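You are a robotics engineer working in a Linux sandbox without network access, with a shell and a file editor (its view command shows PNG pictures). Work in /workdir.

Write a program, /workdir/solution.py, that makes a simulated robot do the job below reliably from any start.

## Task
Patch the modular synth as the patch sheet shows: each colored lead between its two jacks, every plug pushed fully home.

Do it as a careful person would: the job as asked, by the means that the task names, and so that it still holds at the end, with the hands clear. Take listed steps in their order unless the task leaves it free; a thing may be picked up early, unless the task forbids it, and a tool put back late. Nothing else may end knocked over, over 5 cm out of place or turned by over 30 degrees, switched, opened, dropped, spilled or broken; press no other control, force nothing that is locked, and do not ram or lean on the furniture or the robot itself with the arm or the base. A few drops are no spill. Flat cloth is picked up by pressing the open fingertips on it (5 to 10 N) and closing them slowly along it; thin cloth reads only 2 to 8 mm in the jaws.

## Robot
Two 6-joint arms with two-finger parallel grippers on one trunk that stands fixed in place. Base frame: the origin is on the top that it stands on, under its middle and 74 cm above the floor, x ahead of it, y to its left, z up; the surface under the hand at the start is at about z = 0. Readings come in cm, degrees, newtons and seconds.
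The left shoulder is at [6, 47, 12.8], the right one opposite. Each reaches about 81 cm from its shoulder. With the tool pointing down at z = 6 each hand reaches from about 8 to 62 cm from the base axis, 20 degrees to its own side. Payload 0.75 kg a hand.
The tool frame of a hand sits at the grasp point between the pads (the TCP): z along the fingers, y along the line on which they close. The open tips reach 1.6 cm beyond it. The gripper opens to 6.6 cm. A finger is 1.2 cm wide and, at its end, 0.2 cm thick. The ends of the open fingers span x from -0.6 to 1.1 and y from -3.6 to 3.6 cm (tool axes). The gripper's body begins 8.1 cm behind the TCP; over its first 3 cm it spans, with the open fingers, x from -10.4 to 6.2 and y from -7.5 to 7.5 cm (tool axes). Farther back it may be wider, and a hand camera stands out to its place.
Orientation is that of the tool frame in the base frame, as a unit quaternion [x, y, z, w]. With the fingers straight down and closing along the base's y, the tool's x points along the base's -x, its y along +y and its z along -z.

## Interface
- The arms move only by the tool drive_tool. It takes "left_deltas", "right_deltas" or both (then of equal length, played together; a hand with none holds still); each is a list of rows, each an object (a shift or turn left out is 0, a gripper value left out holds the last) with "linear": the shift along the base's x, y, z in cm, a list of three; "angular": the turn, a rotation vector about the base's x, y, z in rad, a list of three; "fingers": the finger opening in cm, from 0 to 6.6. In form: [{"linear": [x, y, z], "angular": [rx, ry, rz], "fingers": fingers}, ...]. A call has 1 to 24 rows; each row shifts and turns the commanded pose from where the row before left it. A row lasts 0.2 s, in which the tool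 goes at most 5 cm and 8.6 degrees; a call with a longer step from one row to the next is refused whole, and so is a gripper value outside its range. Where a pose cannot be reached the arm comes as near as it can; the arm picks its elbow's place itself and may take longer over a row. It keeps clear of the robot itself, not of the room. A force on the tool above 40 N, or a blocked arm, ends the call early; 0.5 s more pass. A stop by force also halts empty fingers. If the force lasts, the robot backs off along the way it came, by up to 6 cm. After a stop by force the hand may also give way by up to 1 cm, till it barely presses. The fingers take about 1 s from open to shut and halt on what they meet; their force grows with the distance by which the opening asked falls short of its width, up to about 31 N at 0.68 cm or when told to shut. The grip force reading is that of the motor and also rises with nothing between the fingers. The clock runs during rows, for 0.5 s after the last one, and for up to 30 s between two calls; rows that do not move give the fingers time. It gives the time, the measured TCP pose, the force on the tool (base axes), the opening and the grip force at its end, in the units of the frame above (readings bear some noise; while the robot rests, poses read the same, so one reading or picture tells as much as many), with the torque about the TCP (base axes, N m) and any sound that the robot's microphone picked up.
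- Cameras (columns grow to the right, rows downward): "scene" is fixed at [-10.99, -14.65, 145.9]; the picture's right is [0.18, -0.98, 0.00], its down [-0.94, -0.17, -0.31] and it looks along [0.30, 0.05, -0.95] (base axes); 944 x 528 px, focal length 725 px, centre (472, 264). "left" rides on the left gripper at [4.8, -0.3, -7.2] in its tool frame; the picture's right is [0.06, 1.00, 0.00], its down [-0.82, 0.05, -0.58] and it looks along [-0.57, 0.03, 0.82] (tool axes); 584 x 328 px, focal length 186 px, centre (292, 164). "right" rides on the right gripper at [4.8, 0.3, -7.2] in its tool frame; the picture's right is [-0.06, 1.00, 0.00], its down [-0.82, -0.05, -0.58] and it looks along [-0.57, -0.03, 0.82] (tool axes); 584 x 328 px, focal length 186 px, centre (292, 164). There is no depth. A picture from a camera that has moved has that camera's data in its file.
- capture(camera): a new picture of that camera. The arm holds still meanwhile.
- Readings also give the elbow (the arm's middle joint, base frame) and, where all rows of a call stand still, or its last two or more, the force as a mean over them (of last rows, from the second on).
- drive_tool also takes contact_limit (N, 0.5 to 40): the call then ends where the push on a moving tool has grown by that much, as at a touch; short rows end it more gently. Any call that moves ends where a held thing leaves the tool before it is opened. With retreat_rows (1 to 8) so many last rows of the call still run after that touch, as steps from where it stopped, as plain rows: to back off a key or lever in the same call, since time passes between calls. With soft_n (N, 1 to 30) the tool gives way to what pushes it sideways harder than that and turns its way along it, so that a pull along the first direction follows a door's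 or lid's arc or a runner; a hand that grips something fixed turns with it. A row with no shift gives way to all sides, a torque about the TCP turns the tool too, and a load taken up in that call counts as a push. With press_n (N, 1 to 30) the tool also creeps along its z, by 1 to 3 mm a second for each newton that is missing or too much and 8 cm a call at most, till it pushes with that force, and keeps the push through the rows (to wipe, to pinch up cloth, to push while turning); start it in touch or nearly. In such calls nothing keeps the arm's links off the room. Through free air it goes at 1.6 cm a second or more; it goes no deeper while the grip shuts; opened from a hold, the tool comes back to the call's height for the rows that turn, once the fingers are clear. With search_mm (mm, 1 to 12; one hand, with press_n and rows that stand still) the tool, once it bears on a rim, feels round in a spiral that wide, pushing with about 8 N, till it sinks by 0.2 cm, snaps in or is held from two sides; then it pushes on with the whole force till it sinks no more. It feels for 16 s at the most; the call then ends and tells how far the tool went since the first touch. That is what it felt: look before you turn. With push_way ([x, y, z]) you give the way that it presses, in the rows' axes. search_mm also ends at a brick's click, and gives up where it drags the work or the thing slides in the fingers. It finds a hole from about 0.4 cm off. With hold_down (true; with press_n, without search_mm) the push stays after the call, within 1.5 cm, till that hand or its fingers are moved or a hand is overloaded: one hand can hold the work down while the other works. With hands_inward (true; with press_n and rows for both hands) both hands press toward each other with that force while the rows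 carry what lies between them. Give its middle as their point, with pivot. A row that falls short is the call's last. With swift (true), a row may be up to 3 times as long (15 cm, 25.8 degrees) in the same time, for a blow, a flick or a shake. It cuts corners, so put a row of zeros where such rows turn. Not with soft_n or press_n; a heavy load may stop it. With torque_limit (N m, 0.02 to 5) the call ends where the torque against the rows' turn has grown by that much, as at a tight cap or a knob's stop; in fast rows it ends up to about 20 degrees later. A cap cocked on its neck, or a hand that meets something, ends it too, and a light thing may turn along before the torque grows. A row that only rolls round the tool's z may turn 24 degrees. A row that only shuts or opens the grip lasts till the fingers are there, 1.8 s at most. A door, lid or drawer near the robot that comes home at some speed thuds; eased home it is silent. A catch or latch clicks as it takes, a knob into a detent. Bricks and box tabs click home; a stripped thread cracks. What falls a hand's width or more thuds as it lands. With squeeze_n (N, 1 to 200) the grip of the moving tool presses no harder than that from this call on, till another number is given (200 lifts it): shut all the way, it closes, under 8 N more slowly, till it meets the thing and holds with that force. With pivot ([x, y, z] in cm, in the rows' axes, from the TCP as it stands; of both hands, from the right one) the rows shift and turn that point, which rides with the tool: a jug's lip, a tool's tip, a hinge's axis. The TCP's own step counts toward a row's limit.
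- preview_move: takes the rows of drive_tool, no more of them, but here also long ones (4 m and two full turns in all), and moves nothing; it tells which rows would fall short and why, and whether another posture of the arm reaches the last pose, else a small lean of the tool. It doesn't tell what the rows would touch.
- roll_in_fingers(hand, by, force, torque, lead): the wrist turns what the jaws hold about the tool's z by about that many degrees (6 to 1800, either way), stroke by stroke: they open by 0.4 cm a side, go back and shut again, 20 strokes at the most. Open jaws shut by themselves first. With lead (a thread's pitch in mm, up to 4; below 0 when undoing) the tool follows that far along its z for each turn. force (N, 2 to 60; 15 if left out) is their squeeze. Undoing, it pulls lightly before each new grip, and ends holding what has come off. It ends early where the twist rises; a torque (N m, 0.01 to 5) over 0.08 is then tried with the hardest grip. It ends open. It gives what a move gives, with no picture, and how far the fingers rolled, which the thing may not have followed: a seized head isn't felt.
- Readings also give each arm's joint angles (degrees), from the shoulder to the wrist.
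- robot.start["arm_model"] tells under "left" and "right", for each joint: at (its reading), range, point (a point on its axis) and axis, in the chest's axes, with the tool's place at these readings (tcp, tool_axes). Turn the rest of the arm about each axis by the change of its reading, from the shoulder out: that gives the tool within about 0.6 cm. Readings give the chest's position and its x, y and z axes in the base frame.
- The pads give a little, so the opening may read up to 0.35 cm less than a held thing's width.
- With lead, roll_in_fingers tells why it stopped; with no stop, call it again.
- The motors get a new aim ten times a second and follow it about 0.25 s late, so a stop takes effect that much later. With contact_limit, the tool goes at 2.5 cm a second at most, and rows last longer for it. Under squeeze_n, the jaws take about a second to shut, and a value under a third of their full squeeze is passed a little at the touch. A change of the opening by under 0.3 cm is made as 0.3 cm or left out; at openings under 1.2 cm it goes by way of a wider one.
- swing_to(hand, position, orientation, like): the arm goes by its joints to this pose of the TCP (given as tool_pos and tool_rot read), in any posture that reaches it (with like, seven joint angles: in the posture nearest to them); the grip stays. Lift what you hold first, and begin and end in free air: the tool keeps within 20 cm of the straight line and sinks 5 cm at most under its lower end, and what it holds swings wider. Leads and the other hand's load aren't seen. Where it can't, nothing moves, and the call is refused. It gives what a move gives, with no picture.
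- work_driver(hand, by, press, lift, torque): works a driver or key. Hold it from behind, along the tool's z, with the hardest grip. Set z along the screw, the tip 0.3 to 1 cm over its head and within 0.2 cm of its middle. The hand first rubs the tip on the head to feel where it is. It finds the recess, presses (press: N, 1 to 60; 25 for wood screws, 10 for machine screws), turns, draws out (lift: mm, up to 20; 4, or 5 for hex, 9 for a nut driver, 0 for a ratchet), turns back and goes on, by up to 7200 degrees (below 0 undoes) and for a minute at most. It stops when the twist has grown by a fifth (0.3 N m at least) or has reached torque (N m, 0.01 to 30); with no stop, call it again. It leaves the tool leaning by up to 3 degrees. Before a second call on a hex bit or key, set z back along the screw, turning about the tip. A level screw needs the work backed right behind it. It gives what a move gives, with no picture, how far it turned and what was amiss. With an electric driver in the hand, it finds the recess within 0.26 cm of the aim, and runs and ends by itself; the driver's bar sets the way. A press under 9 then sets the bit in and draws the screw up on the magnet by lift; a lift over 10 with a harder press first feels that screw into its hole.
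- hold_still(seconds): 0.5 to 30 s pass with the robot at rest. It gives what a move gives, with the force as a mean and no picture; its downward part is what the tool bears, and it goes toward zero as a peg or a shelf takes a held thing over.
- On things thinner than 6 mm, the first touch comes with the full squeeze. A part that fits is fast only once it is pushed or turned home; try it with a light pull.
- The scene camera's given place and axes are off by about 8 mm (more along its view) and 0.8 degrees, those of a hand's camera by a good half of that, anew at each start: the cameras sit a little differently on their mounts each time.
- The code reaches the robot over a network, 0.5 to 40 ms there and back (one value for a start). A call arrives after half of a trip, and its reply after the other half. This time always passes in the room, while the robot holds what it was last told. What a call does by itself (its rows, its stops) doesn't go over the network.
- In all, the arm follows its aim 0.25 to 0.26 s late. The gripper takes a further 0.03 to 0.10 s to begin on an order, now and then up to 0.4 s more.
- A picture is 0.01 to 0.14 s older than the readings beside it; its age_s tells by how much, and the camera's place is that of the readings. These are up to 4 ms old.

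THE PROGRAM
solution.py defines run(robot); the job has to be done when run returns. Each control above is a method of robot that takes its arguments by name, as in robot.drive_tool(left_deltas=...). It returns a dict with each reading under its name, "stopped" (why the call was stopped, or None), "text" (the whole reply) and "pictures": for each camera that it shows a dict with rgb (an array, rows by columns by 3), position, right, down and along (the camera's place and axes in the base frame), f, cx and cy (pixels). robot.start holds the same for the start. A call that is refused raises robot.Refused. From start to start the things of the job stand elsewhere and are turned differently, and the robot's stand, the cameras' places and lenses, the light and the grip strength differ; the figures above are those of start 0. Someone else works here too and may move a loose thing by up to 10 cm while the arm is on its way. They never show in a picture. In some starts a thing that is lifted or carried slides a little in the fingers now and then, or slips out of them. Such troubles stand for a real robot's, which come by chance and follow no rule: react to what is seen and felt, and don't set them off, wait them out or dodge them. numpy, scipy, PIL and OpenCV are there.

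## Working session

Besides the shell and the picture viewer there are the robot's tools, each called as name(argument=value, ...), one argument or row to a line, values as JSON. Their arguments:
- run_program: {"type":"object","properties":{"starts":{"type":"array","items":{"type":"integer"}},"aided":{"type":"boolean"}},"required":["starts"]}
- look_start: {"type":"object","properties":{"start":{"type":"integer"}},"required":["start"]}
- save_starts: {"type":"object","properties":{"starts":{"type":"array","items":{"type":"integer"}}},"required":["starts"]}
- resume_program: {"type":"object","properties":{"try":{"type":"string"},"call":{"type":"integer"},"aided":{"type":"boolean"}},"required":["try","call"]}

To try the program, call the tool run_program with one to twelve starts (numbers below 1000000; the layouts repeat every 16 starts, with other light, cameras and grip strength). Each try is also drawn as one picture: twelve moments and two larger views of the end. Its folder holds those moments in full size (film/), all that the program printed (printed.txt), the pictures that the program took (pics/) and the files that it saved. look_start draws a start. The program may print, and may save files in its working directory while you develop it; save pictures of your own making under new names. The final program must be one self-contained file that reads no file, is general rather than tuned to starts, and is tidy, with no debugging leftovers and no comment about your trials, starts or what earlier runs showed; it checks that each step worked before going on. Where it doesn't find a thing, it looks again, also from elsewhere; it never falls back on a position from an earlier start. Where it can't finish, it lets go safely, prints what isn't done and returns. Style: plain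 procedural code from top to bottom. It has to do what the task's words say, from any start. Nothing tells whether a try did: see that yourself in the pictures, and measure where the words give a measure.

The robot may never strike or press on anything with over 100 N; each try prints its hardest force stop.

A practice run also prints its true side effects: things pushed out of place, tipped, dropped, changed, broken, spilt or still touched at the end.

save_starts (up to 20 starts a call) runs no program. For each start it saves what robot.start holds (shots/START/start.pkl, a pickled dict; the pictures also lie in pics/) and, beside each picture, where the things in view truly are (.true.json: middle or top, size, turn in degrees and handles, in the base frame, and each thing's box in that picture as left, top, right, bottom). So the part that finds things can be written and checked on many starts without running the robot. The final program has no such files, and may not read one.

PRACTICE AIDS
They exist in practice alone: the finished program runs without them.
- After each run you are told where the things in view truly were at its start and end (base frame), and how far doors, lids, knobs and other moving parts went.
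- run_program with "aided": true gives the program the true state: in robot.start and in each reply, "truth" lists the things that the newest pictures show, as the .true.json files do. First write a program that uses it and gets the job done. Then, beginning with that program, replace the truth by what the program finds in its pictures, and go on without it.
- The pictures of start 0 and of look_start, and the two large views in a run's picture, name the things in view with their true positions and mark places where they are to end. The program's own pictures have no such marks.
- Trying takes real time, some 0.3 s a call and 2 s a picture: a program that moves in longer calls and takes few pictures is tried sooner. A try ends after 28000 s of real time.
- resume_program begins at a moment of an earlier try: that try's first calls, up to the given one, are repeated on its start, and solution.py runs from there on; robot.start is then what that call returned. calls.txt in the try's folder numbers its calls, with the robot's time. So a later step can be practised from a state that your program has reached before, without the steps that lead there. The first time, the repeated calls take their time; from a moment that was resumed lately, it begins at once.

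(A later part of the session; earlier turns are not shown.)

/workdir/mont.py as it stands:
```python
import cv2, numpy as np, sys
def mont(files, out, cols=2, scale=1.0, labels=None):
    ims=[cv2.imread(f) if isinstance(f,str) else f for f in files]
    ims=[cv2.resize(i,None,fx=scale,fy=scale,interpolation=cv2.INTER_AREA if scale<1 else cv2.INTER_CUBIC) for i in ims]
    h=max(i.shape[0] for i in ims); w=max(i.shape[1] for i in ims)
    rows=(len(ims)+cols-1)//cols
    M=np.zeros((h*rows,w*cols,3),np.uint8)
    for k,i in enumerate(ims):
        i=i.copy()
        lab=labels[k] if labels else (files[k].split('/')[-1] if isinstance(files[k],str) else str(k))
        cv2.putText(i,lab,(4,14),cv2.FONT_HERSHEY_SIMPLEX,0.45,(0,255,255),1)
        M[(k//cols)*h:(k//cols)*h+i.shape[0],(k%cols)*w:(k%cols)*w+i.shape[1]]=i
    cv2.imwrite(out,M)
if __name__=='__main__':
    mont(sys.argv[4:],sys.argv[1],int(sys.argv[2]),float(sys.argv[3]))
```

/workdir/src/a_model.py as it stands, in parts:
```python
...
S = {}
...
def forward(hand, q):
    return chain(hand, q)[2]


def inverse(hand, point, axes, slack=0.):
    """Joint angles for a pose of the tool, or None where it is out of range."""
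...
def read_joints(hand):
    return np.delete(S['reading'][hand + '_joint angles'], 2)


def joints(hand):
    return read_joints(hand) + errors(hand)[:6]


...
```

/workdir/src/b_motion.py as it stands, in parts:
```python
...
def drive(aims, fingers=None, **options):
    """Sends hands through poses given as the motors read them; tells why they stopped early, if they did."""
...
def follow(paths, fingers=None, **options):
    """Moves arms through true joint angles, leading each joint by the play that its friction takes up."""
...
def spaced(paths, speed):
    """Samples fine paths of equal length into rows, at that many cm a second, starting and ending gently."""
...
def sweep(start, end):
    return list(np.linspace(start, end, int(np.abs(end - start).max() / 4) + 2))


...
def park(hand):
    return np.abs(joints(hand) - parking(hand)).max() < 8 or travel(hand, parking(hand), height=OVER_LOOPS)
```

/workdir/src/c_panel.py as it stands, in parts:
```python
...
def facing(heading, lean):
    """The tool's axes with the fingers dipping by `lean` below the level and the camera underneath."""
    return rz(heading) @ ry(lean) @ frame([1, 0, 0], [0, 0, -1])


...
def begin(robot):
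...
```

```bash
cd /workdir; cat src/f_grip.py
```

```text
def lean_of(held):
    return np.degrees(np.arcsin(held[1][2]))


def holding(hand):
    """Whether the hand still has its plug."""
    if hand in S['held'] and not .8 < opening(hand) < 1.6:
        dev('!! lost', hand, opening(hand))
        S['seen'][S['colour']] = tool(hand)[0]
        del S['held'][hand]
    return hand in S['held']


def firm(hand):
    """Whether the plug sits in the fingers well enough to be put into a jack."""
    held = S['held'][hand]
    return 23 < lean_of(held) < 52 and abs(held[1][1]) < .2 and np.linalg.norm(middle_of(held) - PAD) < 1.1


def gaze(hand, target, distance=30, heading=0):
    """A picture of that place from above, or None where the arm cannot get one."""
    for aside, lean in ((0, 100), (0, 85), (30, 90), (0, 70), (60, 90), (30, 70), (-30, 90), (90, 90), (30, 55), (0, 55)):
        goal = aimed(hand, target, distance, facing(heading - SIDE[hand] * aside, lean), 25)
        if goal is not None and clearance(hand, goal, 6.6) > 3 and travel(hand, goal, 6.6, height=OVER_LOOPS - 4):
            return look(hand)
    return None


def grip_pose(plug, lean, side):
    """The tool's pose on a plug, coming from that side; the wrist leans over the cord, so the camera sees the pin."""
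    side = unit(side - plug[1] * (side @ plug[1]))
    s, c = np.sin(np.radians(lean)), np.cos(np.radians(lean))
    axes = frame(s * plug[1] - c * side, c * plug[1] + s * side)
    point = middle_of(plug) - axes @ PAD
    lowest = min((point + axes @ [x, 0, 1.6])[2] for x in (-.6, .7))
    return point - (lowest + .05) * (lowest < .35) * UP, axes


def backed(plug, lean, side, distance):
    """The pose from which the hand moves in on that grip."""
    point, axes = grip_pose(plug, lean, side)
    return point + distance * unit(side + .5 * UP), axes


def plan_grip(hand, plug):
    """The best grip that this arm can take without touching anything: its cost, lean and side; or None."""
    if plug[1][2] < -.6:
        best = S['state'][2] + SIDE[hand] * (165 if over_floor(*plug) < -.8 else 100)
        sides = [(abs(a) * .08, rz(best + a)[:, 0]) for a in range(-90, 91, 10)]
    else:
        sides = [(abs(a) * .6, turn(plug[1] * np.radians(a)) @ UP) for a in (0, -15, 15, -30, 30)]
    options = [(cost + 35 - lean + 30 * (lean < 26), lean, side)
               for cost, side in sides for lean in (35, 31, 27, 15, 0, -15)]
    for cost, lean, side in sorted(options, key=lambda option: option[0]):
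        postures = [inverse(hand, *backed(plug, lean, side, d)) for d in (0, 6)]
        if all(q is not None for q in postures) and np.abs(postures[0] - postures[1]).max() < 60:
            if min(clearance(hand, q, 3.2, low=True) for q in postures) > .5:
                return cost, lean, side
    return None


def crowding(view, plug):
    """The share of the strips beside a plug, where the fingers come down, that other leads take up."""
    across = unit(np.cross(plug[1], view['pose'][0] - plug[0]))
    points = np.array([plug[0] - s * plug[1] + u * across for s in np.arange(1, 3.3, .3)
                       for u in (-1.9, -1.6, -1.3, -1.05, 1.05, 1.3, 1.6, 1.9)])
    return sum(np.nan_to_num(sample(tint(view, colour), project(view, points))).mean() for colour in COLOURS)


def survey(hand, target, colour):
    """Looks at a place from two points; gives the first picture and the plugs of that colour that both show.

    It also notes where other leads lie, and where the synth stands if that is in view.
    """
    park(OTHER[hand])
    view = gaze(hand, target)
    if view is None or not slide(hand, tool(hand)[0] + 4 * unit((target - shoulder(hand))[[1, 0, 2]] * [-1, 1, 0])):
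        return None, []
    views = [view, look(hand)]
    if np.linalg.norm(target - on_panel(0, 0)) < 24 and not track_panel(dict(view)):
        track_panel(dict(view), wide=True)
    found = {wanted: [] for wanted in COLOURS if wanted == colour or wanted not in S['seen']}
    for wanted in found:
        for plug in spot_plugs(view, wanted):
            plug = fit_plug(views, wanted, plug, (.15, .03 * np.linalg.norm(plug[0] - view['pose'][0]), .08), unrest, 10)[0]
            if min(plug_quality(v, wanted, plug, strict=True) for v in views) > .65 and believable(view, plug):
                found[wanted].append(plug)
                S['seen'][wanted] = plug[0]
    return view, found[colour]


def search(colour):
    """Looks over the table, first where that colour was last seen; yields a hand and a plug that it can grip.

    A cord keeps the bend it lay in. Held by the plug on the bend's outer side as seen from the hand's own side,
    it rises in a plain arch; by the other one it curls over the panel.
    """
    stations = [(hand, np.array([x, SIDE[hand] * y, 0.])) for hand in HANDS
                for x, y in ((40, 40), (26, 40), (50, 30), (13, 26), (27, 10), (42, 10), (15, 6), (32, 54))]
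    last = S['seen'].get(colour)
    if last is None:
        stations.sort(key=lambda station: abs(station[1][1]) != 40)
    else:
        stations.sort(key=lambda station: np.linalg.norm((station[1] - last) * [1, .6, 0]))
        stations.insert(0, (stations[0][0], last * [1, 1, 0]))
    for viewer, target in stations:
        view, plugs = survey(viewer, target, colour)
        options = []
        for plug in plugs:
            for hand in HANDS:
                plan = plan_grip(hand, plug)
                curls = any(SIDE[hand] * (other[0] - plug[0]) @ np.cross(UP, plug[1]) < -.5 for other in plugs)
                if plan is not None:
                    options.append((plan[0] + 60 * crowding(view, plug) + 8 * (hand != viewer) + 60 * curls, hand, plug))
        dev('search', colour, viewer, target, [(c, h, p[0]) for c, h, p in options])
        for _, hand, plug in sorted(options, key=lambda option: option[0])[:1]:
            yield hand, plug


def check_grip(hand, views):
    """Measures how the plug sits in the fingers; tells whether it is there.

    The plug stays put in the hand's pictures, so their brightest values show it against a clean background.
    """
    if not holding(hand):
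        return False
    before = S['held'][hand]

    def strain(roots, ways):
        middles = roots - GRIP_AT * ways
        moved = np.sum((middles - middle_of(before)) ** 2, axis=1) + 4 * np.sum((ways - before[1]) ** 2, axis=1)
        return np.minimum(.05 * moved, .04) + .5 * middles[:, 1] ** 2 + ways[:, 1] ** 2

    view = {key: views[-1][key] for key in ('f', 'cx', 'cy', 'hand')}
    view.update(pose=mount(hand), rgb=np.max([v['rgb'] for v in views], axis=0))
    fits = [fit_plug([view], S['colour'], before, spread, strain, 18) for spread in ((.2, .25, .08), (.7, .6, .25))]
    held, quality = max(fits, key=lambda fit: (plug_score(view, S['colour'], fit[0][0][None], fit[0][1][None], 1.)
                                               - strain(fit[0][0][None], fit[0][1][None]))[0])
    dev('   in hand', hand, middle_of(held), lean_of(held), held[1][1], quality, opening(hand))
    if quality > .6:
        S['held'][hand] = held
    return quality > .6


def pick(hand, plug, penalty=unrest, height=OVER_LOOPS - 4):
    """Moves in on a plug, measuring it again on the way, and grips it; tells whether the hand has it."""
    for attempt in range(3):
        plan = plan_grip(hand, plug)
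        dev('pick', hand, plug, plan)
        if plan is None or not travel(hand, inverse(hand, *backed(plug, *plan[1:], 6)), 3.2, height=height * (attempt == 0)):
            return False
        views = [look(hand)]
        found, quality = fit_plug(views, S['colour'], plug, (.5, .8, .12), penalty)
        dev('   far', found, quality)
        if quality < .75 or not -2.5 < over_floor(*found) < 9:
            return False
        moved, plug = np.linalg.norm(found[0] - plug[0]) + 6 * np.linalg.norm(found[1] - plug[1]), found
        if moved > 2.5 and attempt < 2:
            continue
        close = backed(plug, *plan[1:], 1.8)
        if not slide(hand, *close, 8):
            return False
        settle(hand, *close, .15)
        views.append(look(hand))
        found, quality = fit_plug(views, S['colour'], plug, (.2, .3, .06), penalty)
        dev('   near', found, quality)
        if quality > .75 and np.linalg.norm(middle_of(found) - middle_of(plug)) < 1.2:
            point, axes = grip_pose(found, *plan[1:])
            q = inverse(hand, point, axes, 2.5)
            if q is not None and clearance(hand, q, low=True) > .2 and slide(hand, point, axes, 4):
                grip(hand, 0)
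                S['held'][hand] = in_tool(tool(hand), found)
                dev('   gripped', opening(hand))
                slide(hand, tool(hand)[0] + 4 * UP, speed=8)
                if check_grip(hand, [look(hand)]):
                    return True
                slide(hand, point + .5 * UP, axes, 6)
                let_go(hand)
        slide(hand, *backed(plug, *plan[1:], 6), 8)
    return False


def let_go(hand):
    S['held'].pop(hand, None)
    grip(hand, 2.6)
    anchor(hand)


def lay_down(hand):
    """Puts the held plug down on the table before the synth; tells whether the hand is empty then."""
    axes = facing(S['state'][2] - SIDE[hand] * 70, 65)
    lowest = max((axes @ point)[2] * -1 for point in (tip_of(S['held'][hand]), TIP_CORNER, PAD + [-.7, 0, .7]))
    for y in (24, 28, 20, 16, 12, 8, 4, 0, -4):
        spot = on_panel(-15, SIDE[hand] * y, lowest + .8 - PANEL_Z)
        goal = inverse(hand, spot, axes)
        if goal is not None and clearance(hand, goal, 2.6, low=True) > 1 and travel(hand, goal, speed=12, height=OVER_LOOPS):
            dev('laid down', hand, spot)
            let_go(hand)
            S['seen'][S['colour']] = spot
            slide(hand, spot - 6 * axes[:, 2])
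            park(hand)
            return True
    return False


def dangle(hand):
    """Lifts the lead by its plug till the other plug hangs over the lane before the synth; gives that place."""
    side, yaw = SIDE[hand], S['state'][2]
    axes = facing(yaw - side * 85, 65)
    for y in (20, 24, 28, 32, 36):
        goal = inverse(hand, on_panel(-16, side * y, 40 - PANEL_Z), axes)
        if goal is not None and goal[2] > 28 and clearance(hand, goal, partner=parking(OTHER[hand])) > 2:
            if park(OTHER[hand]) and travel(hand, goal, speed=14, height=34) and holding(hand):
                return on_panel(-16, side * (y - 6), 5 - PANEL_Z)
            break
    return None


def hand_over(hand):
    """Gets the lead's other plug into the other hand; tells whether that worked."""
    other, foot = OTHER[hand], dangle(hand)
    dev('dangle', hand, foot)
    snap()
    if foot is None:
        return False
    for heading, distance in ((75, 22), (60, 22), (45, 24)):
        goal = aimed(other, foot, distance, facing(S['state'][2] + SIDE[hand] * heading, 50), 22)
        if goal is None or clearance(other, goal, 6.6) < 1 or not travel(other, goal, 6.6, height=OVER_LOOPS):
            continue
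        before = None
        for _ in range(8):
            wait(other, 9 if before is None else 2.3)
            plugs = [p for p in spot_plugs(look(other), S['colour'], slant) if np.linalg.norm(p[0] - foot) < 16]
            if not holding(hand):
                return False
            if not plugs:
                break
            plug = min(plugs, key=lambda p: np.linalg.norm(p[0] - foot))
            dev('   hanging', plug, over_floor(*plug), tool(hand)[0])
            if plug[1][2] > -.85 and tool(hand)[0][2] < 46:
                slide(hand, tool(hand)[0] + 2.5 * UP, speed=3)
            elif before is not None and np.linalg.norm(np.cross(plug[0] - before[0], unit(plug[0] - tool(other)[0]))) < .5:
                if pick(other, plug, slant, 0):
                    return True
                break
            before = plug
    return False
```

```bash
cd /workdir; cat src/g_patch.py src/x4.py src/z_dev.py; cat lg.sh sh.sh mk.sh
```

```text
def upright_pose(held, root, heading, tilt=0):
    """The tool's pose that stands the held plug with its pin's root at that point, its cord tilted ahead."""
    axes = rz(heading) @ ry(tilt) @ frame(-UP, [1, 0, 0]) @ frame(held[1], UP).T
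    return root - axes @ held[0], axes


def push_pose(jack, height, heading):
    """The tool's pose with the fingers' lowest corners on the jack's axis, that high over the panel."""
    axes = facing(heading, 35)
    return jack_point(jack) + height * UP + .12 * rz(heading)[:, 0] - axes @ TIP_CORNER, axes


def hover_pose(hand, jack, heading, tilt=0):
    return upright_pose(S['held'][hand], jack_point(jack) + 10 * UP - 1.5 * rz(heading)[:, 0], heading, tilt)


def plan_heading(hand, jack):
    """The best way for the tool to face at a jack; None where this arm has no way."""
    best, away = None, parking(OTHER[hand])
    held = S['held'].pop(hand, None)
    for angle in np.arange(-80, 81, 5):
        heading = S['state'][2] + angle
        poses = [push_pose(jack, BODY_END, heading)]
        poses += [upright_pose(held, jack_point(jack) + z * UP, heading) for z in (1., 8)] if held else []
        postures = [inverse(hand, *pose) for pose in poses]
        if any(q is None for q in postures):
            continue
        gap = min(clearance(hand, q, 2.6, skip=jack, partner=away) for q in postures)
        cost = (abs(angle + 15 * SIDE[hand]) * .3 + 15 * max(1.4 - gap, 0)
                + max(28 - postures[0][4], 0) + max(60 - postures[0][2], 0) * .5)
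        if gap > .1 and (best is None or cost < best[0]):
            best = cost, heading, gap
    S['held'].update({hand: held} if held else {})
    dev('heading', hand, jack, best)


def bring(hand, jack, heading):
    """Takes the held plug over its jack, and one in the other hand aside, with the cord tilted ahead to lie back."""
    other = OTHER[hand]
    slide(hand, tool(hand)[0] + max(17 - tool(hand)[0][2], 0) * UP)
    goals = [q for q in (inverse(hand, *hover_pose(hand, jack, heading, tilt)) for tilt in (35, 25, 12, 0)) if q is not None]
    if not goals:
        return False
    if other not in S['held']:
        return park(other) and travel(hand, goals[0], speed=10, height=20)
    for aside, angle in ((17, 30), (20, 40), (23, 50), (15, 55)):
        spot = on_panel(-3, JACKS[jack][1] + SIDE[other] * aside, 13)
        waiting = upright_pose(S['held'][other], spot, S['state'][2] - SIDE[other] * angle, 35)
        if together({hand: goals[0], other: inverse(other, *waiting)}):
            return True
    return False


def bear_down(hand, base, axes, at, forces, step, floor):
    """Pushes a point of the tool down toward `base` with these forces in turn; gives the height that it reaches.

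    It stops once that point is lower than floor, or is pushed aside.
    """
    def offset():
        point, now = tool(hand)
        return point + now @ at - base

    for force in forces:
        target = base + (offset()[2] - step) * UP
        q = inverse(hand, target - axes @ at, axes, 2.5)
        if q is None:
            break
        points, turns, _ = chain(hand, q)
        torque = np.sum(np.cross(target - points, -UP) * turns, axis=1) / 100
        play = PLAY * np.sign(torque if force > 2 else q - joints(hand))
        stopped = drive({hand: [forward(hand, q - errors(hand)[:6] + GIVE * force * torque + play)] * 2})
        dev('   bear', force, offset(), S['reading'][hand + '_wrist_force'], opening(hand))
        if stopped or np.hypot(*offset()[:2]) > .8 or offset()[2] < floor:
            break
    return offset()[2]


def height_in(view, jack, colour, guess):
    """How high the root of the pin stands over its jack in that picture, or None if no plug shows there."""
    def stray(roots, ways):
        entry = roots + ways * (roots[:, 2:] - PANEL_Z) - jack_point(jack)
        return .5 * np.sum(entry[:, :2] ** 2, axis=1) + 2 * np.sum(ways[:, :2] ** 2, axis=1)

    track_panel(view, note=False)
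    plug, quality = fit_plug([view], colour, (jack_point(jack) + guess * UP, -UP), (.5, .2, .05), stray, 12)
    dev('   stands', jack, plug[0] - jack_point(jack), plug[1], quality)
    return plug[0][2] - PANEL_Z if quality > .6 else None


def line_up(hand, jack, heading):
    """Brings the held plug down over a jack, measuring both the plug and the panel; tells whether that worked."""
    views = []
    for back, aside, height in ((3, 0, 5), (2, .6, 3.8), (1, -.6, 2.8), (0, 0, 2)):
        tip = jack_point(jack) + rz(heading) @ [-back, aside, height]
        point, axes = upright_pose(S['held'][hand], tip + PIN * UP, heading)
        q = inverse(hand, point, axes, 2.5)
        if q is None or clearance(hand, q, skip=jack) < 0 or not slide(hand, point, axes, 7):
            return False
        views.append(look(hand))
        track_panel(views[-1])
    return check_grip(hand, views) and firm(hand)


def insert(hand, jack, heading):
    """Stands the held plug in a jack and lets go of it; tells whether that worked."""
    for shift in ((0, 0), (.25, 0), (-.25, 0), (.5, 0), (-.5, 0)):
        if not line_up(hand, jack, heading):
            return False
        base, tip = jack_point(jack) + rz(heading)[:, :2] @ shift, tip_of(S['held'][hand])
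        point, axes = upright_pose(S['held'][hand], base + (PIN + .7) * UP, heading)
        if not slide(hand, point, axes, 4):
            return False
        view = look(hand)
        if not track_panel(view):
            dev('   no panel')
            return False
        sight = mount(hand)[1].T @ (tip - mount(hand)[0])
        error = in_room(view['pose'], (sight, UP))[0] - in_room(camera(hand, view['read']), (sight, UP))[0]
        base = base - np.clip(error, -.4, .4)
        miss = settle(hand, base + .45 * UP - axes @ tip, axes, .07, tip)
        dev('   over', shift, error, miss)
        look(hand)
        depth = -bear_down(hand, base, axes, tip, [0] * 6, .25, -.6)
        if depth > .3:
            depth = -bear_down(hand, base, axes, tip, (0, 1, 1, 3, 3, 4), .3, -1.4)
            height = height_in(look(hand), jack, S['colour'], PIN - depth)
            if depth > .6 and height is not None and height < PIN - .6:
                let_go(hand)
                S['standing'][jack] = S['colour']
                return True
        slide(hand, base + 1.5 * UP - axes @ tip, axes, 4)
    return False


def push_home(hand, jack):
    """Closes the fingers round the cord and pushes on the plug's shoulder; tells whether it is seen to be home."""
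    heading = plan_heading(hand, jack)
    if heading is None or not park(OTHER[hand]):
        return False
    colour, ahead = S['standing'][jack], rz(heading)[:, 0]
    point, axes = push_pose(jack, BODY_END + 2.6, heading)
    outside = point - 3.5 * ahead
    if not travel(hand, inverse(hand, outside, axes, 2.5), 2.6, 16, OVER_LOOPS * (np.linalg.norm(tool(hand)[0] - outside) > 10)):
        return False
    for attempt in range(4):
        height = height_in(look(hand), jack, colour, 1.2 if attempt == 0 else .3)
        if height is None or height < .35 or attempt == 3:
            break
        point, axes = push_pose(jack, height + BODY_END + .6, heading)
        if not slide(hand, point, axes, 5):
            break
        settle(hand, point, axes, .1, TIP_CORNER)
        look(hand)
        grip(hand, .5)
        level = bear_down(hand, jack_point(jack) + .12 * ahead, axes, TIP_CORNER, range(3, 34, 4), .45, BODY_END + .35)
        slide(hand, *push_pose(jack, max(level, BODY_END) + .8, heading), 4)
        let_go(hand)
        slide(hand, outside, axes, 6)
    slide(hand, outside - 4 * ahead + 4 * UP, axes)
    if height is None:
        del S['standing'][jack]
    dev('home', jack, height)
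    snap()
    return height is not None and height < .35


def plug_in(hand, jack):
    """Takes the held plug to a jack and stands it there."""
    heading = plan_heading(hand, jack)
    if heading is None or not bring(hand, jack, heading):
        return False
    snap()
    if not insert(hand, jack, heading):
        return False
    ahead = rz(heading)[:, 0]
    slide(hand, tool(hand)[0] - 3.5 * ahead + 1.5 * UP, speed=5)
    slide(hand, tool(hand)[0] - 4 * ahead + 4 * UP)
    return True


def take_back(hand, jack):
    """Draws a plug out of its jack again, so that its lead can be lifted by it."""
    colour = S['standing'].pop(jack)
    if park(OTHER[hand]) and pick(hand, (jack_point(jack) + 1.2 * UP, -UP), slant):
        return True
    S['standing'][jack] = colour
    return False


def patch_lead(colour, pair):
    """Takes the next step that the lead's state calls for, till both plugs are home; tells whether they are."""
    S['colour'] = colour
    jacks, hands = dict(zip(HANDS, pair)), dict(zip(pair, HANDS))
    for step in range(24):
        held = [hand for hand in list(S['held']) if holding(hand)]
        vacant = [jack for jack in pair if jack not in S['standing']]
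        checkpoint('%s %s %s' % (colour, held, vacant))
        if not vacant:
            if all([push_home(hands[jack], jack) for jack in sorted(pair, key=lambda j: tool(hands[j])[0][2])]):
                return True
        elif len(held) == len(vacant):
            hand = min(held[::-1], key=firm)
            if not (firm(hand) and plug_in(hand, jacks[hand] if jacks[hand] in vacant else vacant[0])) and holding(hand):
                lay_down(hand)
        elif held:
            if not hand_over(held[0]) and holding(held[0]):
                lay_down(held[0])
        elif len(vacant) == 2 or not any(take_back(hands[jack], jack) for jack in pair if jack not in vacant):
            any(pick(hand, plug) for hand, plug in search(colour))
    return False

def run(robot):
    begin(robot)
    if not S.get('resumed'):
        views=[]
        for hand in HANDS:
            park(OTHER[hand])
            dev('calibrated',calibrate(hand))
            views+=view_sheet(hand,30,0)
        S['patch']=read_sheet(views); dev(S['patch'])
    for colour in ('blue','yellow','red','orange','green'):
        if colour in S.setdefault('done',[]): continue
        if not patch_lead(colour,S['patch'][colour]): break
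        S['done'].append(colour)
    for hand in HANDS: park(hand)
    snap()


import pickle, glob, os, time
LOG=[]; CALLS=[0]; MAXCK=28
def fmt(a):
    if isinstance(a,np.ndarray): return np.array2string(a,precision=2,suppress_small=True,max_line_width=300)
    if isinstance(a,(float,np.floating)): return '%.2f'%a
    if isinstance(a,(tuple,list)): return '('+' '.join(fmt(b) for b in a)+')'
    return str(a)
def dev(*a):
    with open('dev.txt','a') as f: f.write('[%d %.0fs] '%(CALLS[0],S['reading']['time'])+' '.join(fmt(b) for b in a)+'\n')
def snap(): S['robot'].capture(camera='scene')
class Spy:
    def __init__(s,r): s.r=r; s.start=r.start; s.Refused=r.Refused
    def __getattr__(s,n):
        def call(**k):
            r=getattr(s.r,n)(**k); CALLS[0]+=1
            if n=='capture': LOG.append(dict(call=CALLS[0],cam=k['camera'],truth=r.get('truth'),state=S['state'].copy(),reading={a:b for a,b in S['reading'].items() if a not in('pictures','truth')},held=dict(S['held']),white=S['white'],colour=S['colour'],sheet=S['sheet'],standing=dict(S['standing']),mount=S['mount'],pic={a:b for a,b in r['pictures'][k['camera']].items() if a!='rgb'}))
            else:
                extra=[l for l in r['text'].split('\n') if l.strip() and not l.startswith(('left','right','chest','time','truth','stops so far'))]
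                if extra: dev('   >>',str(extra)[:400])
            return r
        return call
def checkpoint(tag):
    dev('== checkpoint',tag)
    if os.path.exists('/workdir/STOP'): raise SystemError('stop')
    S['cks']=S.get('cks',0)+1
    if S['cks']>MAXCK: raise SystemError('too many steps')
    os.makedirs('ck',exist_ok=True)
    pickle.dump({k:v for k,v in S.items() if k!='robot' and k!='reading'}|{'key':key_of(S['reading']),'calls':CALLS[0]},open('ck/%04d.pkl'%CALLS[0],'wb'))
    pickle.dump(LOG,open('log.pkl','wb'))
def key_of(r): return np.r_[r['left_tool_pos'],r['right_tool_pos'],r['time']/20]
_begin=begin
def begin(robot):
    robot=Spy(robot)
    if robot.start.get('time',1)==0: return _begin(robot)
    now=robot.start if 'left_tool_pos' in robot.start else robot.r.hold_still(seconds=0.5)
    cks=[pickle.load(open(f,'rb')) for f in sorted(glob.glob('/workdir/runs/*/ck/*.pkl'))[-600:]]
    ck=min(cks[::-1],key=lambda c:np.abs(c['key']-key_of(now)).max())
    S.update(ck); S.update(robot=robot,reading=now,resumed=True); CALLS[0]=ck['calls']+(now is not robot.start)
    dev('resumed',np.abs(ck['key']-key_of(now)).max())
_run=run
def run(robot):
    try: _run(robot)
    finally: pickle.dump(LOG,open('log.pkl','wb'))
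_dev=dev
def dev(*a):
    _dev(*a)
    if os.path.exists('/workdir/STOP') or S['reading']['time']>LIMIT: raise SystemError('stop')
LIMIT=1100
# usage: sh lg.sh run [from to] [extra patterns to drop]
f=$(ls -d /workdir/runs/$1*/dev.txt | head -1)
awk -v a=${2:-0} -v b=${3:-99999} '{n=substr($1,2)+0; if(n>=a&&n<=b) print}' $f | grep -v "\]  *\(${4:-bear\|far\|near\|gripped\|track\|hanging\|together\|heading}\)" | cut -c1-${W:-140}
# usage: sh sh.sh run kind(first letters: scene|t) from to [cols scale]
python3 - "$@" <<'P'
import sys,glob,os,pickle
sys.path.insert(0,'/workdir')
from mont import mont
run,kind,a,b=sys.argv[1:5]
d=glob.glob(f'/workdir/runs/{run}*')[0]
L=pickle.load(open(d+'/log.pkl','rb'))
files=[f for f in sorted(glob.glob(d+'/pics/*.png'),key=lambda f:int(os.path.basename(f).split('_')[0])) if '/000_' not in f][-len(L):]
sel=[(f,'%d %s'%(e['call'],e['cam'])) for e,f in zip(L,files) if int(a)<=e['call']<=int(b) and (e['cam']=='scene')==(kind=='scene')]
import cv2
ims=[cv2.imread(f) for f,_ in sel]
ims=[(255*(i/255.)**.75).astype('u1') for i in ims]
if kind=='scene': ims=[i[40:500,170:790] for i in ims]
mont(ims,'/workdir/v/%s.png'%('s' if kind=='scene' else 'm'),int(sys.argv[5]) if len(sys.argv)>5 else 3,float(sys.argv[6]) if len(sys.argv)>6 else 1.,[l for _,l in sel])
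P
cd /workdir; cat $(for f in "$@"; do ls src/$f*.py; done) src/z_dev.py > solution.py; python3 -c "import ast;ast.parse(open('solution.py').read())"
```

```bash
cd /workdir; ls runs | tail -5; sh lg.sh 023_start3 89 125 'track\|far\|near' | head -70
```

```text
020_start0
021_start0
022_start0
023_start0
023_start3
[89 139s]    over (0 0) [-0.01 -0.01 -0.02] 0.15
[91 140s]    bear 0 [-0.09 -0.01  0.26] (-0.10 0.10 1.50) 1.22
[92 140s]    bear 0 [ 0.06 -0.02  0.23] (-1.90 -3.50 -0.50) 1.22
[93 142s]    bear 0 [-0.1  -0.11 -0.01] (-1.70 -4.00 0.20) 1.22
[94 142s]    bear 0 [-0.03  0.02 -0.04] (-0.80 -3.40 0.80) 1.22
[95 143s]    bear 0 [-0.02  0.02 -0.07] (0.10 1.00 2.00) 1.22
[96 144s]    bear 0 [-0.03  0.   -0.16] (-0.70 0.00 1.50) 1.22
[105 152s]    in hand right [ 0.2  -0.02  0.6 ] 35.66 -0.00 1.00 1.22
[110 156s]    over (0.25 0) [ 0.02 -0.01 -0.01] 0.05
[112 157s]    bear 0 [0.06 0.08 0.29] (0.50 1.10 1.50) 1.22
[113 158s]    bear 0 [0.04 0.06 0.05] (0.70 1.00 2.10) 1.22
[114 158s]    bear 0 [ 0.04  0.07 -0.05] (0.50 0.90 2.40) 1.22
[115 160s]    bear 0 [ 0.09  0.06 -0.09] (-0.10 -2.10 3.70) 1.22
[116 160s]    bear 0 [ 0.04  0.07 -0.11] (0.00 0.70 4.10) 1.22
[117 161s]    bear 0 [ 0.05  0.09 -0.09] (-0.20 0.30 3.70) 1.22
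```

```bash
cd /workdir; sh lg.sh 023_start3 500 2000 | tail -60; cat dev/rp.py
```

```text
[582 699s]    in hand right [-0.03 -0.03  1.06] 23.01 0.01 1.00 1.22
[585 702s]    over (0 0) [0.01 0.   0.  ] 0.08
[599 713s]    stands AMP IN [0.01 0.   2.07] [ 0.02 -0.01 -1.  ] 1.00
[602 719s] == checkpoint blue [] []
[604 720s]    stands AMP IN [0.1  0.01 2.06] [-0.03 -0.01 -1.  ] 1.00
[613 728s]    >> ['heard: snap']
[617 732s]    stands AMP IN [0.05 0.   0.01] [-0.04 -0.   -1.  ] 1.00
[618 734s] home AMP IN 0.01
[622 743s]    stands FILTER OUT [-0.03 -0.08  1.54] [ 0.03 -0.01 -1.  ] 1.00
[633 753s]    >> ['heard: snap']
[637 758s]    stands FILTER OUT [-0.02  0.04  0.05] [-0.03 -0.01 -1.  ] 1.00
[638 760s] home FILTER OUT 0.05
[639 760s] == checkpoint yellow [] ['SEQ PITCH', 'OSC PITCH']
[643 765s] search yellow left [41.17 54.24  0.  ] ((60.00 left [37.25 54.26  0.79]) (0.00 left [41.25 54.24  0.6 ]))
[643 765s] pick left ([41.25 54.24  0.6 ] [-0.    1.   -0.01]) (0.00 35 [0. 0. 1.])
[653 780s]    in hand left [0.03 0.01 0.99] 35.89 -0.00 1.00 1.22
[653 780s] == checkpoint yellow ['left'] ['SEQ PITCH', 'OSC PITCH']
[654 780s]    >> ['heard: thud', 'stopped in row 8 (left hand): the held thing left the tool; the commanded pose is now the measured one']
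[654 783s] dangle left None
[655 783s] !! lost left 0.00
[655 783s] == checkpoint yellow [] ['SEQ PITCH', 'OSC PITCH']
[659 788s] search yellow left [41.76 51.27  0.  ] ((60.00 left [37.18 54.63  0.79]) (0.00 left [42.1  55.33  0.72]))
[659 788s] pick left ([42.1  55.33  0.72] [-0.22  0.97 -0.01]) (0.00 35 [0. 0. 1.])
[669 803s]    in hand left [-0.11  0.04  1.53] 33.35 0.00 1.00 1.19
[669 803s] == checkpoint yellow ['left'] ['SEQ PITCH', 'OSC PITCH']
[671 810s] dangle left [16.13 21.13  5.  ]
[682 836s] pick right ([16.09 22.04  3.52] [-0.   -0.19 -0.98]) (0.00 35 [-0.1 -1.   0. ])
[684 839s] pick right ([15.71 20.49  4.85] [ 0.01 -0.09 -1.  ]) (0.00 35 [-0.1 -1.   0. ])
[693 847s]    in hand right [0.19 0.01 0.56] 39.73 0.01 1.00 1.26
[693 847s] == checkpoint yellow ['left', 'right'] ['SEQ PITCH', 'OSC PITCH']
[704 858s]    in hand right [0.11 0.01 0.75] 38.22 -0.01 1.00 1.22
[710 862s]    over (0 0) [-0.03  0.04 -0.08] 0.06
[726 876s]    in hand right [0.11 0.01 0.79] 37.76 -0.00 1.00 1.22
[733 881s]    over (0.25 0) [ 0.01  0.02 -0.04] 0.26
[749 894s]    in hand right [0.07 0.   0.81] 36.02 -0.01 1.00 1.22
[754 898s]    over (-0.25 0) [ 0.02  0.   -0.02] 0.11
[770 911s]    in hand right [ 0.1  -0.01  0.78] 36.75 -0.00 1.00 1.22
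[773 914s]    over (0.50 0) [-0.04  0.02  0.  ] 0.04
[789 927s]    in hand right [ 0.04 -0.01  0.82] 35.47 -0.00 1.00 1.22
[795 932s]    over (-0.50 0) [0.04 0.02 0.02] 0.13
[804 944s] laid down right [18.17  7.21  6.  ]
[807 952s] == checkpoint yellow ['left'] ['SEQ PITCH', 'OSC PITCH']
[808 955s] dangle left [16.12 21.09  5.  ]
[817 978s] pick right ([16.27 23.    2.91] [ 0.09 -0.07 -0.99]) (0.00 35 [-0.1 -1.   0. ])
[819 980s] pick right ([15.53 20.4   5.  ] [ 0.1   0.08 -0.99]) (0.80 35 [-0.27 -0.96  0.  ])
[829 992s]    in hand right [-0.12  0.    1.38] 34.14 0.00 0.98 1.05
[829 992s] == checkpoint yellow ['left', 'right'] ['SEQ PITCH', 'OSC PITCH']
[831 994s]    >> ['heard: thud', 'stopped in row 8 (right hand): the held thing left the tool; the commanded pose is now the measured one']
[841 1004s] !! lost right 0.00
[841 1004s] == checkpoint yellow ['left'] ['SEQ PITCH', 'OSC PITCH']
[844 1014s] dangle left [16.12 21.09  5.  ]
[856 1042s] pick right ([16.16 22.01  5.54] [ 0.1  -0.04 -0.99]) (0.00 35 [-0.1 -1.   0. ])
[858 1045s] pick right ([15.59 19.33  7.05] [ 0.11  0.19 -0.98]) (0.80 35 [-0.27 -0.96  0.  ])
[860 1049s] pick right ([15.86 20.69  6.73] [ 0.1  -0.01 -1.  ]) (0.80 35 [-0.27 -0.96  0.  ])
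[869 1058s]    in hand right [0.35 0.02 0.57] 36.91 0.00 0.99 1.22
[869 1058s] == checkpoint yellow ['left', 'right'] ['SEQ PITCH', 'OSC PITCH']
[880 1070s]    in hand right [0.38 0.   0.86] 35.19 -0.01 1.00 1.22
[887 1075s]    over (0 0) [-0.04  0.05 -0.04] 0.40
[901 1087s]    stands OSC PITCH [-0.06 -0.04  1.67] [ 0.    0.01 -1.  ] 1.00
[904 1092s] == checkpoint yellow ['left'] ['SEQ PITCH']
import sys, glob, pickle, os
sys.path.insert(0,'/workdir')
from mont import mont
def load(parts='abcde'):
    g={'dev':lambda *a:None,'checkpoint':lambda *a:None}
    for p in parts:
        for f in glob.glob(f'/workdir/src/{p}_*.py'): exec(compile(open(f).read(),f,'exec'),g)
    return g
globals().update(load('abcdefg'))
np.set_printoptions(suppress=True,precision=2,linewidth=220)
def views(run,final=False):
    d=glob.glob(f'/workdir/runs/{run}*')[0]
    L=pickle.load(open(d+'/log.pkl','rb'))
    files=[f for f in sorted(glob.glob(d+'/pics/*.png'),key=lambda f:int(os.path.basename(f).split('_')[0])) if '/000_' not in f][-len(L):]
    cks=sorted(glob.glob(d+'/ck/*.pkl'))
    sy=[t for e in L for t in e['truth'] or [] if t['name']=='modular synth']
    if cks: S.update(pickle.load(open(cks[-1],'rb')))
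    if sy: S['tsy']=sy[0]
    for e,f in zip(L,files):
        assert e['cam'] in os.path.basename(f),(e['cam'],f)
        if e['cam']=='scene': continue
        S.update(state=L[-1]['state'] if final else e['state'],mount=e['mount'],reading=e['reading'],standing=e['standing']); S.update({k:e[k] for k in ('held','white','colour','sheet') if e.get(k) is not None or k=='sheet' and k in e})
        h=e['cam']; v={k:e['pic'][k] for k in ('f','cx','cy')}
        v.update(rgb=cv2.imread(f)[...,::-1].copy(),hand=h,read=read_joints(h),width=opening(h),truth=e['truth'],call=e['call'],file=f,log=e); v['pose']=camera(h,v['read'])
        yield v
def truths(v,sy=None):
    T=v['truth'] or []
    for t in T:
        if t['name']=='modular synth': S['tsy']=t
    sy=S['tsy']; out=[]
    for t in T:
        if t['name'].endswith(' plug'):
            c=np.array(t['centre'])+[S['state'][0]-sy['centre'][0],S['state'][1]-sy['centre'][1],0]
            out.append((t['name'][:-5],c,rz(t['yaw']-90)[:,0],t['tilt']))
    return out
S['white']={h:np.array([1.15,1,.86],'f4') for h in HANDS}
def draw_plug(v,plug,scale=4,half=None,gamma=.7):
    root,way=plug; c=project(v,root-.3*way); d=np.linalg.norm(root-v['pose'][0])
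    half=half or int(4.6*v['f']/max((root-v['pose'][0])@v['pose'][1][:,2],3))
    sc=400/(2*half)
    M=np.array([[sc,0,200-sc*c[0]],[0,sc,200-sc*c[1]]])
    im=cv2.warpAffine((255*(v['rgb'][...,::-1]/255.)**gamma).astype('u1'),M,(400,400),flags=cv2.INTER_CUBIC)
    sight=v['pose'][0]-root+1.9*way; tw=unit(sight-way*(sight@way)); ax=np.array([way,np.cross(tw,way),tw])
    for p in project(v,root+OUTLINE[0].reshape(-1,3)@ax):
        q=M@[*p,1]; cv2.circle(im,(int(q[0]*16),int(q[1]*16)),14,(0,255,0),-1,cv2.LINE_AA,4)
    return im
```

```bash
cd /workdir; sh lg.sh 023_start3 60 215 'track\|far\|near\|hanging\|together' | cut -c1-100 | head -90; cat t20.py
```

```text
[63 113s] pick right ([19.19 21.49  3.72] [-0.05 -0.15 -0.99]) (0.00 35 [-0.12 -0.99  0.  ])
[69 120s]    gripped 1.26
[71 121s]    in hand right [0.19 0.   0.6 ] 37.93 0.01 1.00 1.26
[71 121s] == checkpoint blue ['left', 'right'] ['FILTER OUT', 'AMP IN']
[71 121s] heading right AMP IN (0.00 18.25 2.11)
[82 133s]    in hand right [ 0.22 -0.01  0.57] 38.41 0.01 1.00 1.26
[89 139s]    over (0 0) [-0.01 -0.01 -0.02] 0.15
[91 140s]    bear 0 [-0.09 -0.01  0.26] (-0.10 0.10 1.50) 1.22
[92 140s]    bear 0 [ 0.06 -0.02  0.23] (-1.90 -3.50 -0.50) 1.22
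[93 142s]    bear 0 [-0.1  -0.11 -0.01] (-1.70 -4.00 0.20) 1.22
[94 142s]    bear 0 [-0.03  0.02 -0.04] (-0.80 -3.40 0.80) 1.22
[95 143s]    bear 0 [-0.02  0.02 -0.07] (0.10 1.00 2.00) 1.22
[96 144s]    bear 0 [-0.03  0.   -0.16] (-0.70 0.00 1.50) 1.22
[105 152s]    in hand right [ 0.2  -0.02  0.6 ] 35.66 -0.00 1.00 1.22
[110 156s]    over (0.25 0) [ 0.02 -0.01 -0.01] 0.05
[112 157s]    bear 0 [0.06 0.08 0.29] (0.50 1.10 1.50) 1.22
[113 158s]    bear 0 [0.04 0.06 0.05] (0.70 1.00 2.10) 1.22
[114 158s]    bear 0 [ 0.04  0.07 -0.05] (0.50 0.90 2.40) 1.22
[115 160s]    bear 0 [ 0.09  0.06 -0.09] (-0.10 -2.10 3.70) 1.22
[116 160s]    bear 0 [ 0.04  0.07 -0.11] (0.00 0.70 4.10) 1.22
[117 161s]    bear 0 [ 0.05  0.09 -0.09] (-0.20 0.30 3.70) 1.22
[126 169s]    in hand right [ 0.2  -0.01  0.61] 35.78 0.00 1.00 1.22
[130 172s]    over (-0.25 0) [ 0.01 -0.02  0.03] 0.09
[132 173s]    bear 0 [-0.1  -0.01  0.15] (0.10 0.90 1.90) 1.22
[133 174s]    bear 0 [-0.09  0.03 -0.01] (-0.20 1.90 2.80) 1.22
[134 175s]    bear 0 [-0.01  0.08 -0.08] (-0.30 -0.50 3.50) 1.22
[135 176s]    bear 0 [ 0.    0.09 -0.06] (-0.30 -0.60 3.40) 1.22
[136 177s]    bear 0 [ 0.02  0.11 -0.04] (-0.40 -0.50 4.00) 1.22
[137 178s]    bear 0 [-0.    0.09 -0.09] (-0.10 1.90 4.30) 1.22
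[146 185s]    in hand right [ 0.21 -0.01  0.61] 35.10 -0.01 1.00 1.22
[153 190s]    over (0.50 0) [-0.02  0.01 -0.01] 0.19
[155 191s]    bear 0 [-0.01  0.14  0.39] (-0.70 2.00 0.80) 1.22
[156 192s]    bear 0 [-0.03  0.13  0.37] (-1.50 -2.60 -0.10) 1.22
[157 193s]    bear 0 [-0.03  0.13  0.29] (-0.40 -3.10 0.80) 1.22
[158 194s]    bear 0 [-0.03  0.13  0.29] (-0.50 -2.30 1.30) 1.22
[159 195s]    bear 0 [-0.01  0.18  0.35] (-1.00 -2.10 2.20) 1.22
[160 196s]    bear 0 [-0.01  0.08  0.3 ] (0.80 0.70 1.30) 1.22
[169 203s]    in hand right [ 0.21 -0.01  0.6 ] 35.19 0.00 1.00 1.22
[172 206s]    over (-0.50 0) [-0.02 -0.    0.02] 0.03
[174 207s]    bear 0 [-0.07  0.07  0.27] (0.30 0.50 1.90) 1.22
[175 208s]    bear 0 [-0.21  0.08 -0.01] (-0.90 0.90 3.70) 1.22
[176 209s]    bear 0 [-0.06  0.12  0.01] (-2.40 -5.20 3.40) 1.22
[177 210s]    bear 0 [-0.06  0.11 -0.08] (-2.40 -4.70 4.10) 1.22
[178 211s]    bear 0 [-0.02  0.2   0.02] (-1.10 -2.90 3.20) 1.22
[179 212s]    bear 0 [-0.02  0.2   0.02] (-2.30 -2.60 1.70) 1.22
[182 220s] laid down right [ 20.38 -17.08   5.85]
[185 226s] == checkpoint blue ['left'] ['FILTER OUT', 'AMP IN']
[186 230s] dangle left [17.07 20.79  5.  ]
[193 248s] pick right ([18.82 23.42  2.92] [ 0.02  0.06 -1.  ]) (0.80 35 [ 0.06 -1.    0.  ])
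[195 252s] pick right ([17.67 22.98  4.87] [ 0.04 -0.23 -0.97]) (0.00 35 [-0.11 -0.99  0.  ])
[197 255s] pick right ([17.74 20.2   5.38] [ 0.05  0.18 -0.98]) (0.80 35 [-0.28 -0.96  0.  ])
[204 265s]    gripped 1.22
[206 266s]    in hand right [ 0.13 -0.    0.74] 37.69 0.01 0.95 1.22
[206 266s] == checkpoint blue ['left', 'right'] ['FILTER OUT', 'AMP IN']
[206 266s] heading right AMP IN (0.00 18.48 2.15)
from dev.rp import *
import pickle
run=sys.argv[1]; lo,hi=int(sys.argv[2]),int(sys.argv[3])
V=views(run); rows=[]; prev=None; out=[]
L=pickle.load(open(glob.glob(f'runs/{run}*')[0]+'/log.pkl','rb'))
nxt={e['call']:L[min(i+1,len(L)-1)] for i,e in enumerate(L)}
for v in V:
    T=truths(v) if v['truth'] else []
    h=v['hand']
    if not(lo<=v['call']<=hi) or h not in v['log']['held'] or not 1<v['width']<1.4: continue
    held=nxt[v['call']]['held'].get(h,v['log']['held'][h])
    ok=track_panel(v,note=False)
    if not ok: continue
    place,ax=v['pose']; mp,ma=mount(h); R=ax@ma.T; tp=place-R@mp
    root,way=in_room((tp,R),held)
    t=min([x for x in T if x[0]==S['colour']],key=lambda x:np.linalg.norm(x[1]-root))
    sy=S['tsy']; o,A=panel()
    loc=rz(-(sy['yaw']+90))@(t[1]-[*S['state'][:2],0]); est=A.T@(root-o)+[0,0,PANEL_Z]
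    hd=rz(-(bearing(R[:,2])-S['state'][2]))
    print(v['call'],h,S['colour'],'mid',middle_of(held),'lean %.1f'%lean_of(held),'root true-est',hd@(loc-est),'est tilt %.1f true %d'%(np.degrees(np.arccos(-way[2])),t[3]),'z %.1f'%(est[2]-PANEL_Z))
```

```bash
cd /workdir; sh lg.sh 023_start3 582 602 'track\|far\|near\|hanging\|together' | cut -c1-100;  sh lg.sh 023_start3 704 904 'track\|far\|near\|hanging\|together' | cut -c1-100
```

```text
[582 699s]    in hand right [-0.03 -0.03  1.06] 23.01 0.01 1.00 1.22
[585 702s]    over (0 0) [0.01 0.   0.  ] 0.08
[587 703s]    bear 0 [-0.09 -0.07  0.11] (0.60 1.30 1.80) 1.22
[588 704s]    bear 0 [-0.08 -0.17 -0.15] (-2.00 -5.40 0.10) 1.22
[589 705s]    bear 0 [ 0.06  0.05 -0.22] (-0.80 -2.10 1.00) 1.22
[590 706s]    bear 0 [ 0.03  0.04 -0.26] (0.20 0.70 2.00) 1.22
[591 707s]    bear 0 [-0.13 -0.02 -0.45] (0.40 1.50 2.30) 1.22
[592 708s]    bear 0 [-0.05 -0.01 -0.55] (-1.00 -5.10 0.80) 1.22
[593 709s]    bear 0 [-0.05  0.01 -0.7 ] (0.10 2.30 2.40) 1.22
[594 710s]    bear 1 [-0.03 -0.03 -1.  ] (-2.70 -4.30 2.70) 1.22
[595 711s]    bear 1 [-0.03  0.11 -0.93] (0.40 -0.50 5.40) 1.22
[596 712s]    bear 3 [-0.01  0.09 -1.05] (1.70 1.90 6.00) 1.22
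[597 712s]    bear 3 [ 0.07  0.02 -1.05] (-0.50 -0.50 6.70) 1.22
[598 713s]    bear 4 [ 0.07  0.02 -1.05] (-0.10 0.20 7.80) 1.22
[599 713s]    stands AMP IN [0.01 0.   2.07] [ 0.02 -0.01 -1.  ] 1.00
[602 719s] == checkpoint blue [] []
[602 719s] heading right AMP IN (0.00 19.29 3.30)
[704 858s]    in hand right [0.11 0.01 0.75] 38.22 -0.01 1.00 1.22
[710 862s]    over (0 0) [-0.03  0.04 -0.08] 0.06
[712 864s]    bear 0 [-0.08 -0.2  -0.08] (1.60 6.60 -0.10) 1.22
[713 864s]    bear 0 [-0.04 -0.18 -0.04] (-2.10 -6.90 -0.90) 1.22
[714 865s]    bear 0 [-0.04 -0.18 -0.04] (-1.30 -5.70 -0.20) 1.22
[715 866s]    bear 0 [-0.03 -0.14  0.03] (-1.10 -5.50 0.10) 1.22
[716 867s]    bear 0 [-0.04 -0.14  0.03] (-2.20 -8.30 -1.30) 1.22
[717 868s]    bear 0 [-0.03 -0.11 -0.01] (-1.20 -2.50 -0.10) 1.22
[726 876s]    in hand right [0.11 0.01 0.79] 37.76 -0.00 1.00 1.22
[733 881s]    over (0.25 0) [ 0.01  0.02 -0.04] 0.26
[735 882s]    bear 0 [-0.01 -0.1  -0.18] (1.70 5.80 0.70) 1.22
[736 883s]    bear 0 [-0.1   0.17 -0.09] (0.70 2.20 0.70) 1.22
[737 884s]    bear 0 [ 0.06 -0.06 -0.07] (-2.10 -7.80 -1.00) 1.22
[738 885s]    bear 0 [ 0.05 -0.03  0.07] (-1.60 -5.90 -0.80) 1.22
[739 886s]    bear 0 [0.01 0.01 0.11] (-2.30 -8.00 -1.70) 1.22
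[740 887s]    bear 0 [ 0.05 -0.04 -0.15] (0.50 6.60 1.80) 1.22
[749 894s]    in hand right [0.07 0.   0.81] 36.02 -0.01 1.00 1.22
[754 898s]    over (-0.25 0) [ 0.02  0.   -0.02] 0.11
[756 899s]    bear 0 [-0.1   0.06 -0.02] (0.40 3.20 0.90) 1.22
[757 900s]    bear 0 [-0.05  0.08  0.03] (-1.00 -4.80 0.20) 1.22
[758 901s]    bear 0 [-0.05  0.08  0.03] (-0.90 -3.60 -0.20) 1.22
[759 902s]    bear 0 [-0.05  0.08  0.03] (-0.90 -3.80 0.30) 1.22
[760 903s]    bear 0 [-0.05  0.08  0.03] (-1.20 -2.50 0.70) 1.22
[761 904s]    bear 0 [-0.05  0.08  0.03] (0.30 -1.80 1.60) 1.22
[770 911s]    in hand right [ 0.1  -0.01  0.78] 36.75 -0.00 1.00 1.22
[773 914s]    over (0.50 0) [-0.04  0.02  0.  ] 0.04
[775 915s]    bear 0 [-0.01 -0.05  0.16] (0.00 -0.60 -0.90) 1.22
[776 916s]    bear 0 [-0.01  0.04 -0.08] (-0.10 2.10 5.80) 1.22
[777 917s]    bear 0 [-0.01  0.06 -0.02] (-1.40 -8.30 1.00) 1.22
[778 918s]    bear 0 [-0.02  0.02 -0.05] (-1.00 -7.30 0.60) 1.22
[779 919s]    bear 0 [-0.01  0.06  0.02] (-1.80 -6.50 1.10) 1.22
[780 920s]    bear 0 [-0.04  0.06  0.  ] (-2.70 -7.70 1.00) 1.22
[789 927s]    in hand right [ 0.04 -0.01  0.82] 35.47 -0.00 1.00 1.22
[795 932s]    over (-0.50 0) [0.04 0.02 0.02] 0.13
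[797 933s]    bear 0 [ 0.16 -0.04  0.55] (0.20 4.40 1.30) 1.22
[798 934s]    bear 0 [ 0.12 -0.05  0.52] (-1.60 -6.40 -1.20) 1.22
[799 935s]    bear 0 [ 0.12 -0.05  0.52] (-0.80 -2.90 -0.90) 1.22
[800 936s]    bear 0 [ 0.13 -0.01  0.59] (-0.80 -4.00 -1.40) 1.22
[801 936s]    bear 0 [ 0.13 -0.01  0.59] (-1.20 -5.40 -0.90) 1.22
[802 937s]    bear 0 [-0.    0.03  0.57] (-0.30 -5.50 -0.70) 1.22
[804 944s] laid down right [18.17  7.21  6.  ]
[807 952s] == checkpoint yellow ['left'] ['SEQ PITCH', 'OSC PITCH']
[808 955s] dangle left [16.12 21.09  5.  ]
[817 978s] pick right ([16.27 23.    2.91] [ 0.09 -0.07 -0.99]) (0.00 35 [-0.1 -1.   0. ])
[819 980s] pick right ([15.53 20.4   5.  ] [ 0.1   0.08 -0.99]) (0.80 35 [-0.27 -0.96  0.  ])
[827 990s]    gripped 1.05
[829 992s]    in hand right [-0.12  0.    1.38] 34.14 0.00 0.98 1.05
[829 992s] == checkpoint yellow ['left', 'right'] ['SEQ PITCH', 'OSC PITCH']
[829 992s] heading right OSC PITCH (6.23 39.28 2.32)
[831 994s]    >> ['heard: thud', 'stopped in row 8 (right hand): the held thing left the tool; the c
[841 1004s] !! lost right 0.00
[841 1004s] == checkpoint yellow ['left'] ['SEQ PITCH', 'OSC PITCH']
[844 1014s] dangle left [16.12 21.09  5.  ]
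[856 1042s] pick right ([16.16 22.01  5.54] [ 0.1  -0.04 -0.99]) (0.00 35 [-0.1 -1.   0. ])
[858 1045s] pick right ([15.59 19.33  7.05] [ 0.11  0.19 -0.98]) (0.80 35 [-0.27 -0.96  0.  ])
[860 1049s] pick right ([15.86 20.69  6.73] [ 0.1  -0.01 -1.  ]) (0.80 35 [-0.27 -0.96  0.  ])
[867 1057s]    gripped 1.22
[869 1058s]    in hand right [0.35 0.02 0.57] 36.91 0.00 0.99 1.22
[869 1058s] == checkpoint yellow ['left', 'right'] ['SEQ PITCH', 'OSC PITCH']
[869 1058s] heading right OSC PITCH (6.22 39.28 2.23)
[880 1070s]    in hand right [0.38 0.   0.86] 35.19 -0.01 1.00 1.22
[887 1075s]    over (0 0) [-0.04  0.05 -0.04] 0.40
[889 1076s]    bear 0 [ 0.11 -0.19  0.26] (0.00 3.80 0.70) 1.22
[890 1077s]    bear 0 [ 0.18 -0.16  0.21] (-2.10 -7.50 -0.20) 1.22
[891 1078s]    bear 0 [ 0.21 -0.16  0.13] (-1.00 -5.60 -0.20) 1.22
[892 1079s]    bear 0 [ 0.21 -0.15 -0.08] (-1.00 -5.50 0.60) 1.22
[893 1080s]    bear 0 [-0.08  0.   -0.19] (-0.40 1.70 1.70) 1.22
[894 1081s]    bear 0 [-0.1   0.01 -0.37] (-0.70 0.30 1.30) 1.22
[895 1082s]    bear 0 [-0.07  0.01 -0.51] (-2.90 -8.50 0.10) 1.22
[896 1083s]    bear 1 [-0.13  0.02 -0.88] (-0.50 1.40 1.70) 1.22
[897 1084s]    bear 1 [-0.01 -0.02 -1.02] (-0.30 0.90 3.50) 1.22
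[898 1085s]    bear 3 [-0.13  0.04 -1.14] (-0.20 0.80 5.40) 1.22
[899 1086s]    bear 3 [-0.11 -0.01 -1.2 ] (0.60 1.60 5.90) 1.22
[900 1087s]    bear 4 [-0.07 -0.02 -1.43] (0.40 1.50 6.00) 1.22
[901 1087s]    stands OSC PITCH [-0.06 -0.04  1.67] [ 0.    0.01 -1.  ] 1.00
[904 1092s] == checkpoint yellow ['left'] ['SEQ PITCH']
[904 1092s] heading left SEQ PITCH (8.03 -10.72 0.86)
```

```bash
cd /workdir; cat > src/x5.py <<'E'

def run(robot):
    begin(robot)
    rec=[]
    park('left')
    hand='right'
    for pt,hd in (([24,-12,11],20),([25,9,11],38)):
        q0=inverse(hand,np.array(pt,float),facing(hd,35))
        follow(spaced({hand:sweep(joints(hand),q0)},15))
        for j in range(3):
            S['aim'][hand]=forward(hand,q0)
            for d in np.r_[np.arange(0,1.3,.2),np.arange(1.0,-1.3,-.2),np.arange(-1.0,.9,.2)]:
                q=q0.copy(); q[j]+=d
                drive({hand:[forward(hand,q)]})
                rec.append((hd,j,d,read_joints(hand)-q0,S['reading'][hand+'_wrist_force']))
            drive({hand:[forward(hand,q0)]})
    pickle.dump(rec,open('rec.pkl','wb'))
E
sh mk.sh a_ b_ c_ d_ e_ f_ g_ x5
```

```text
(no output)
```

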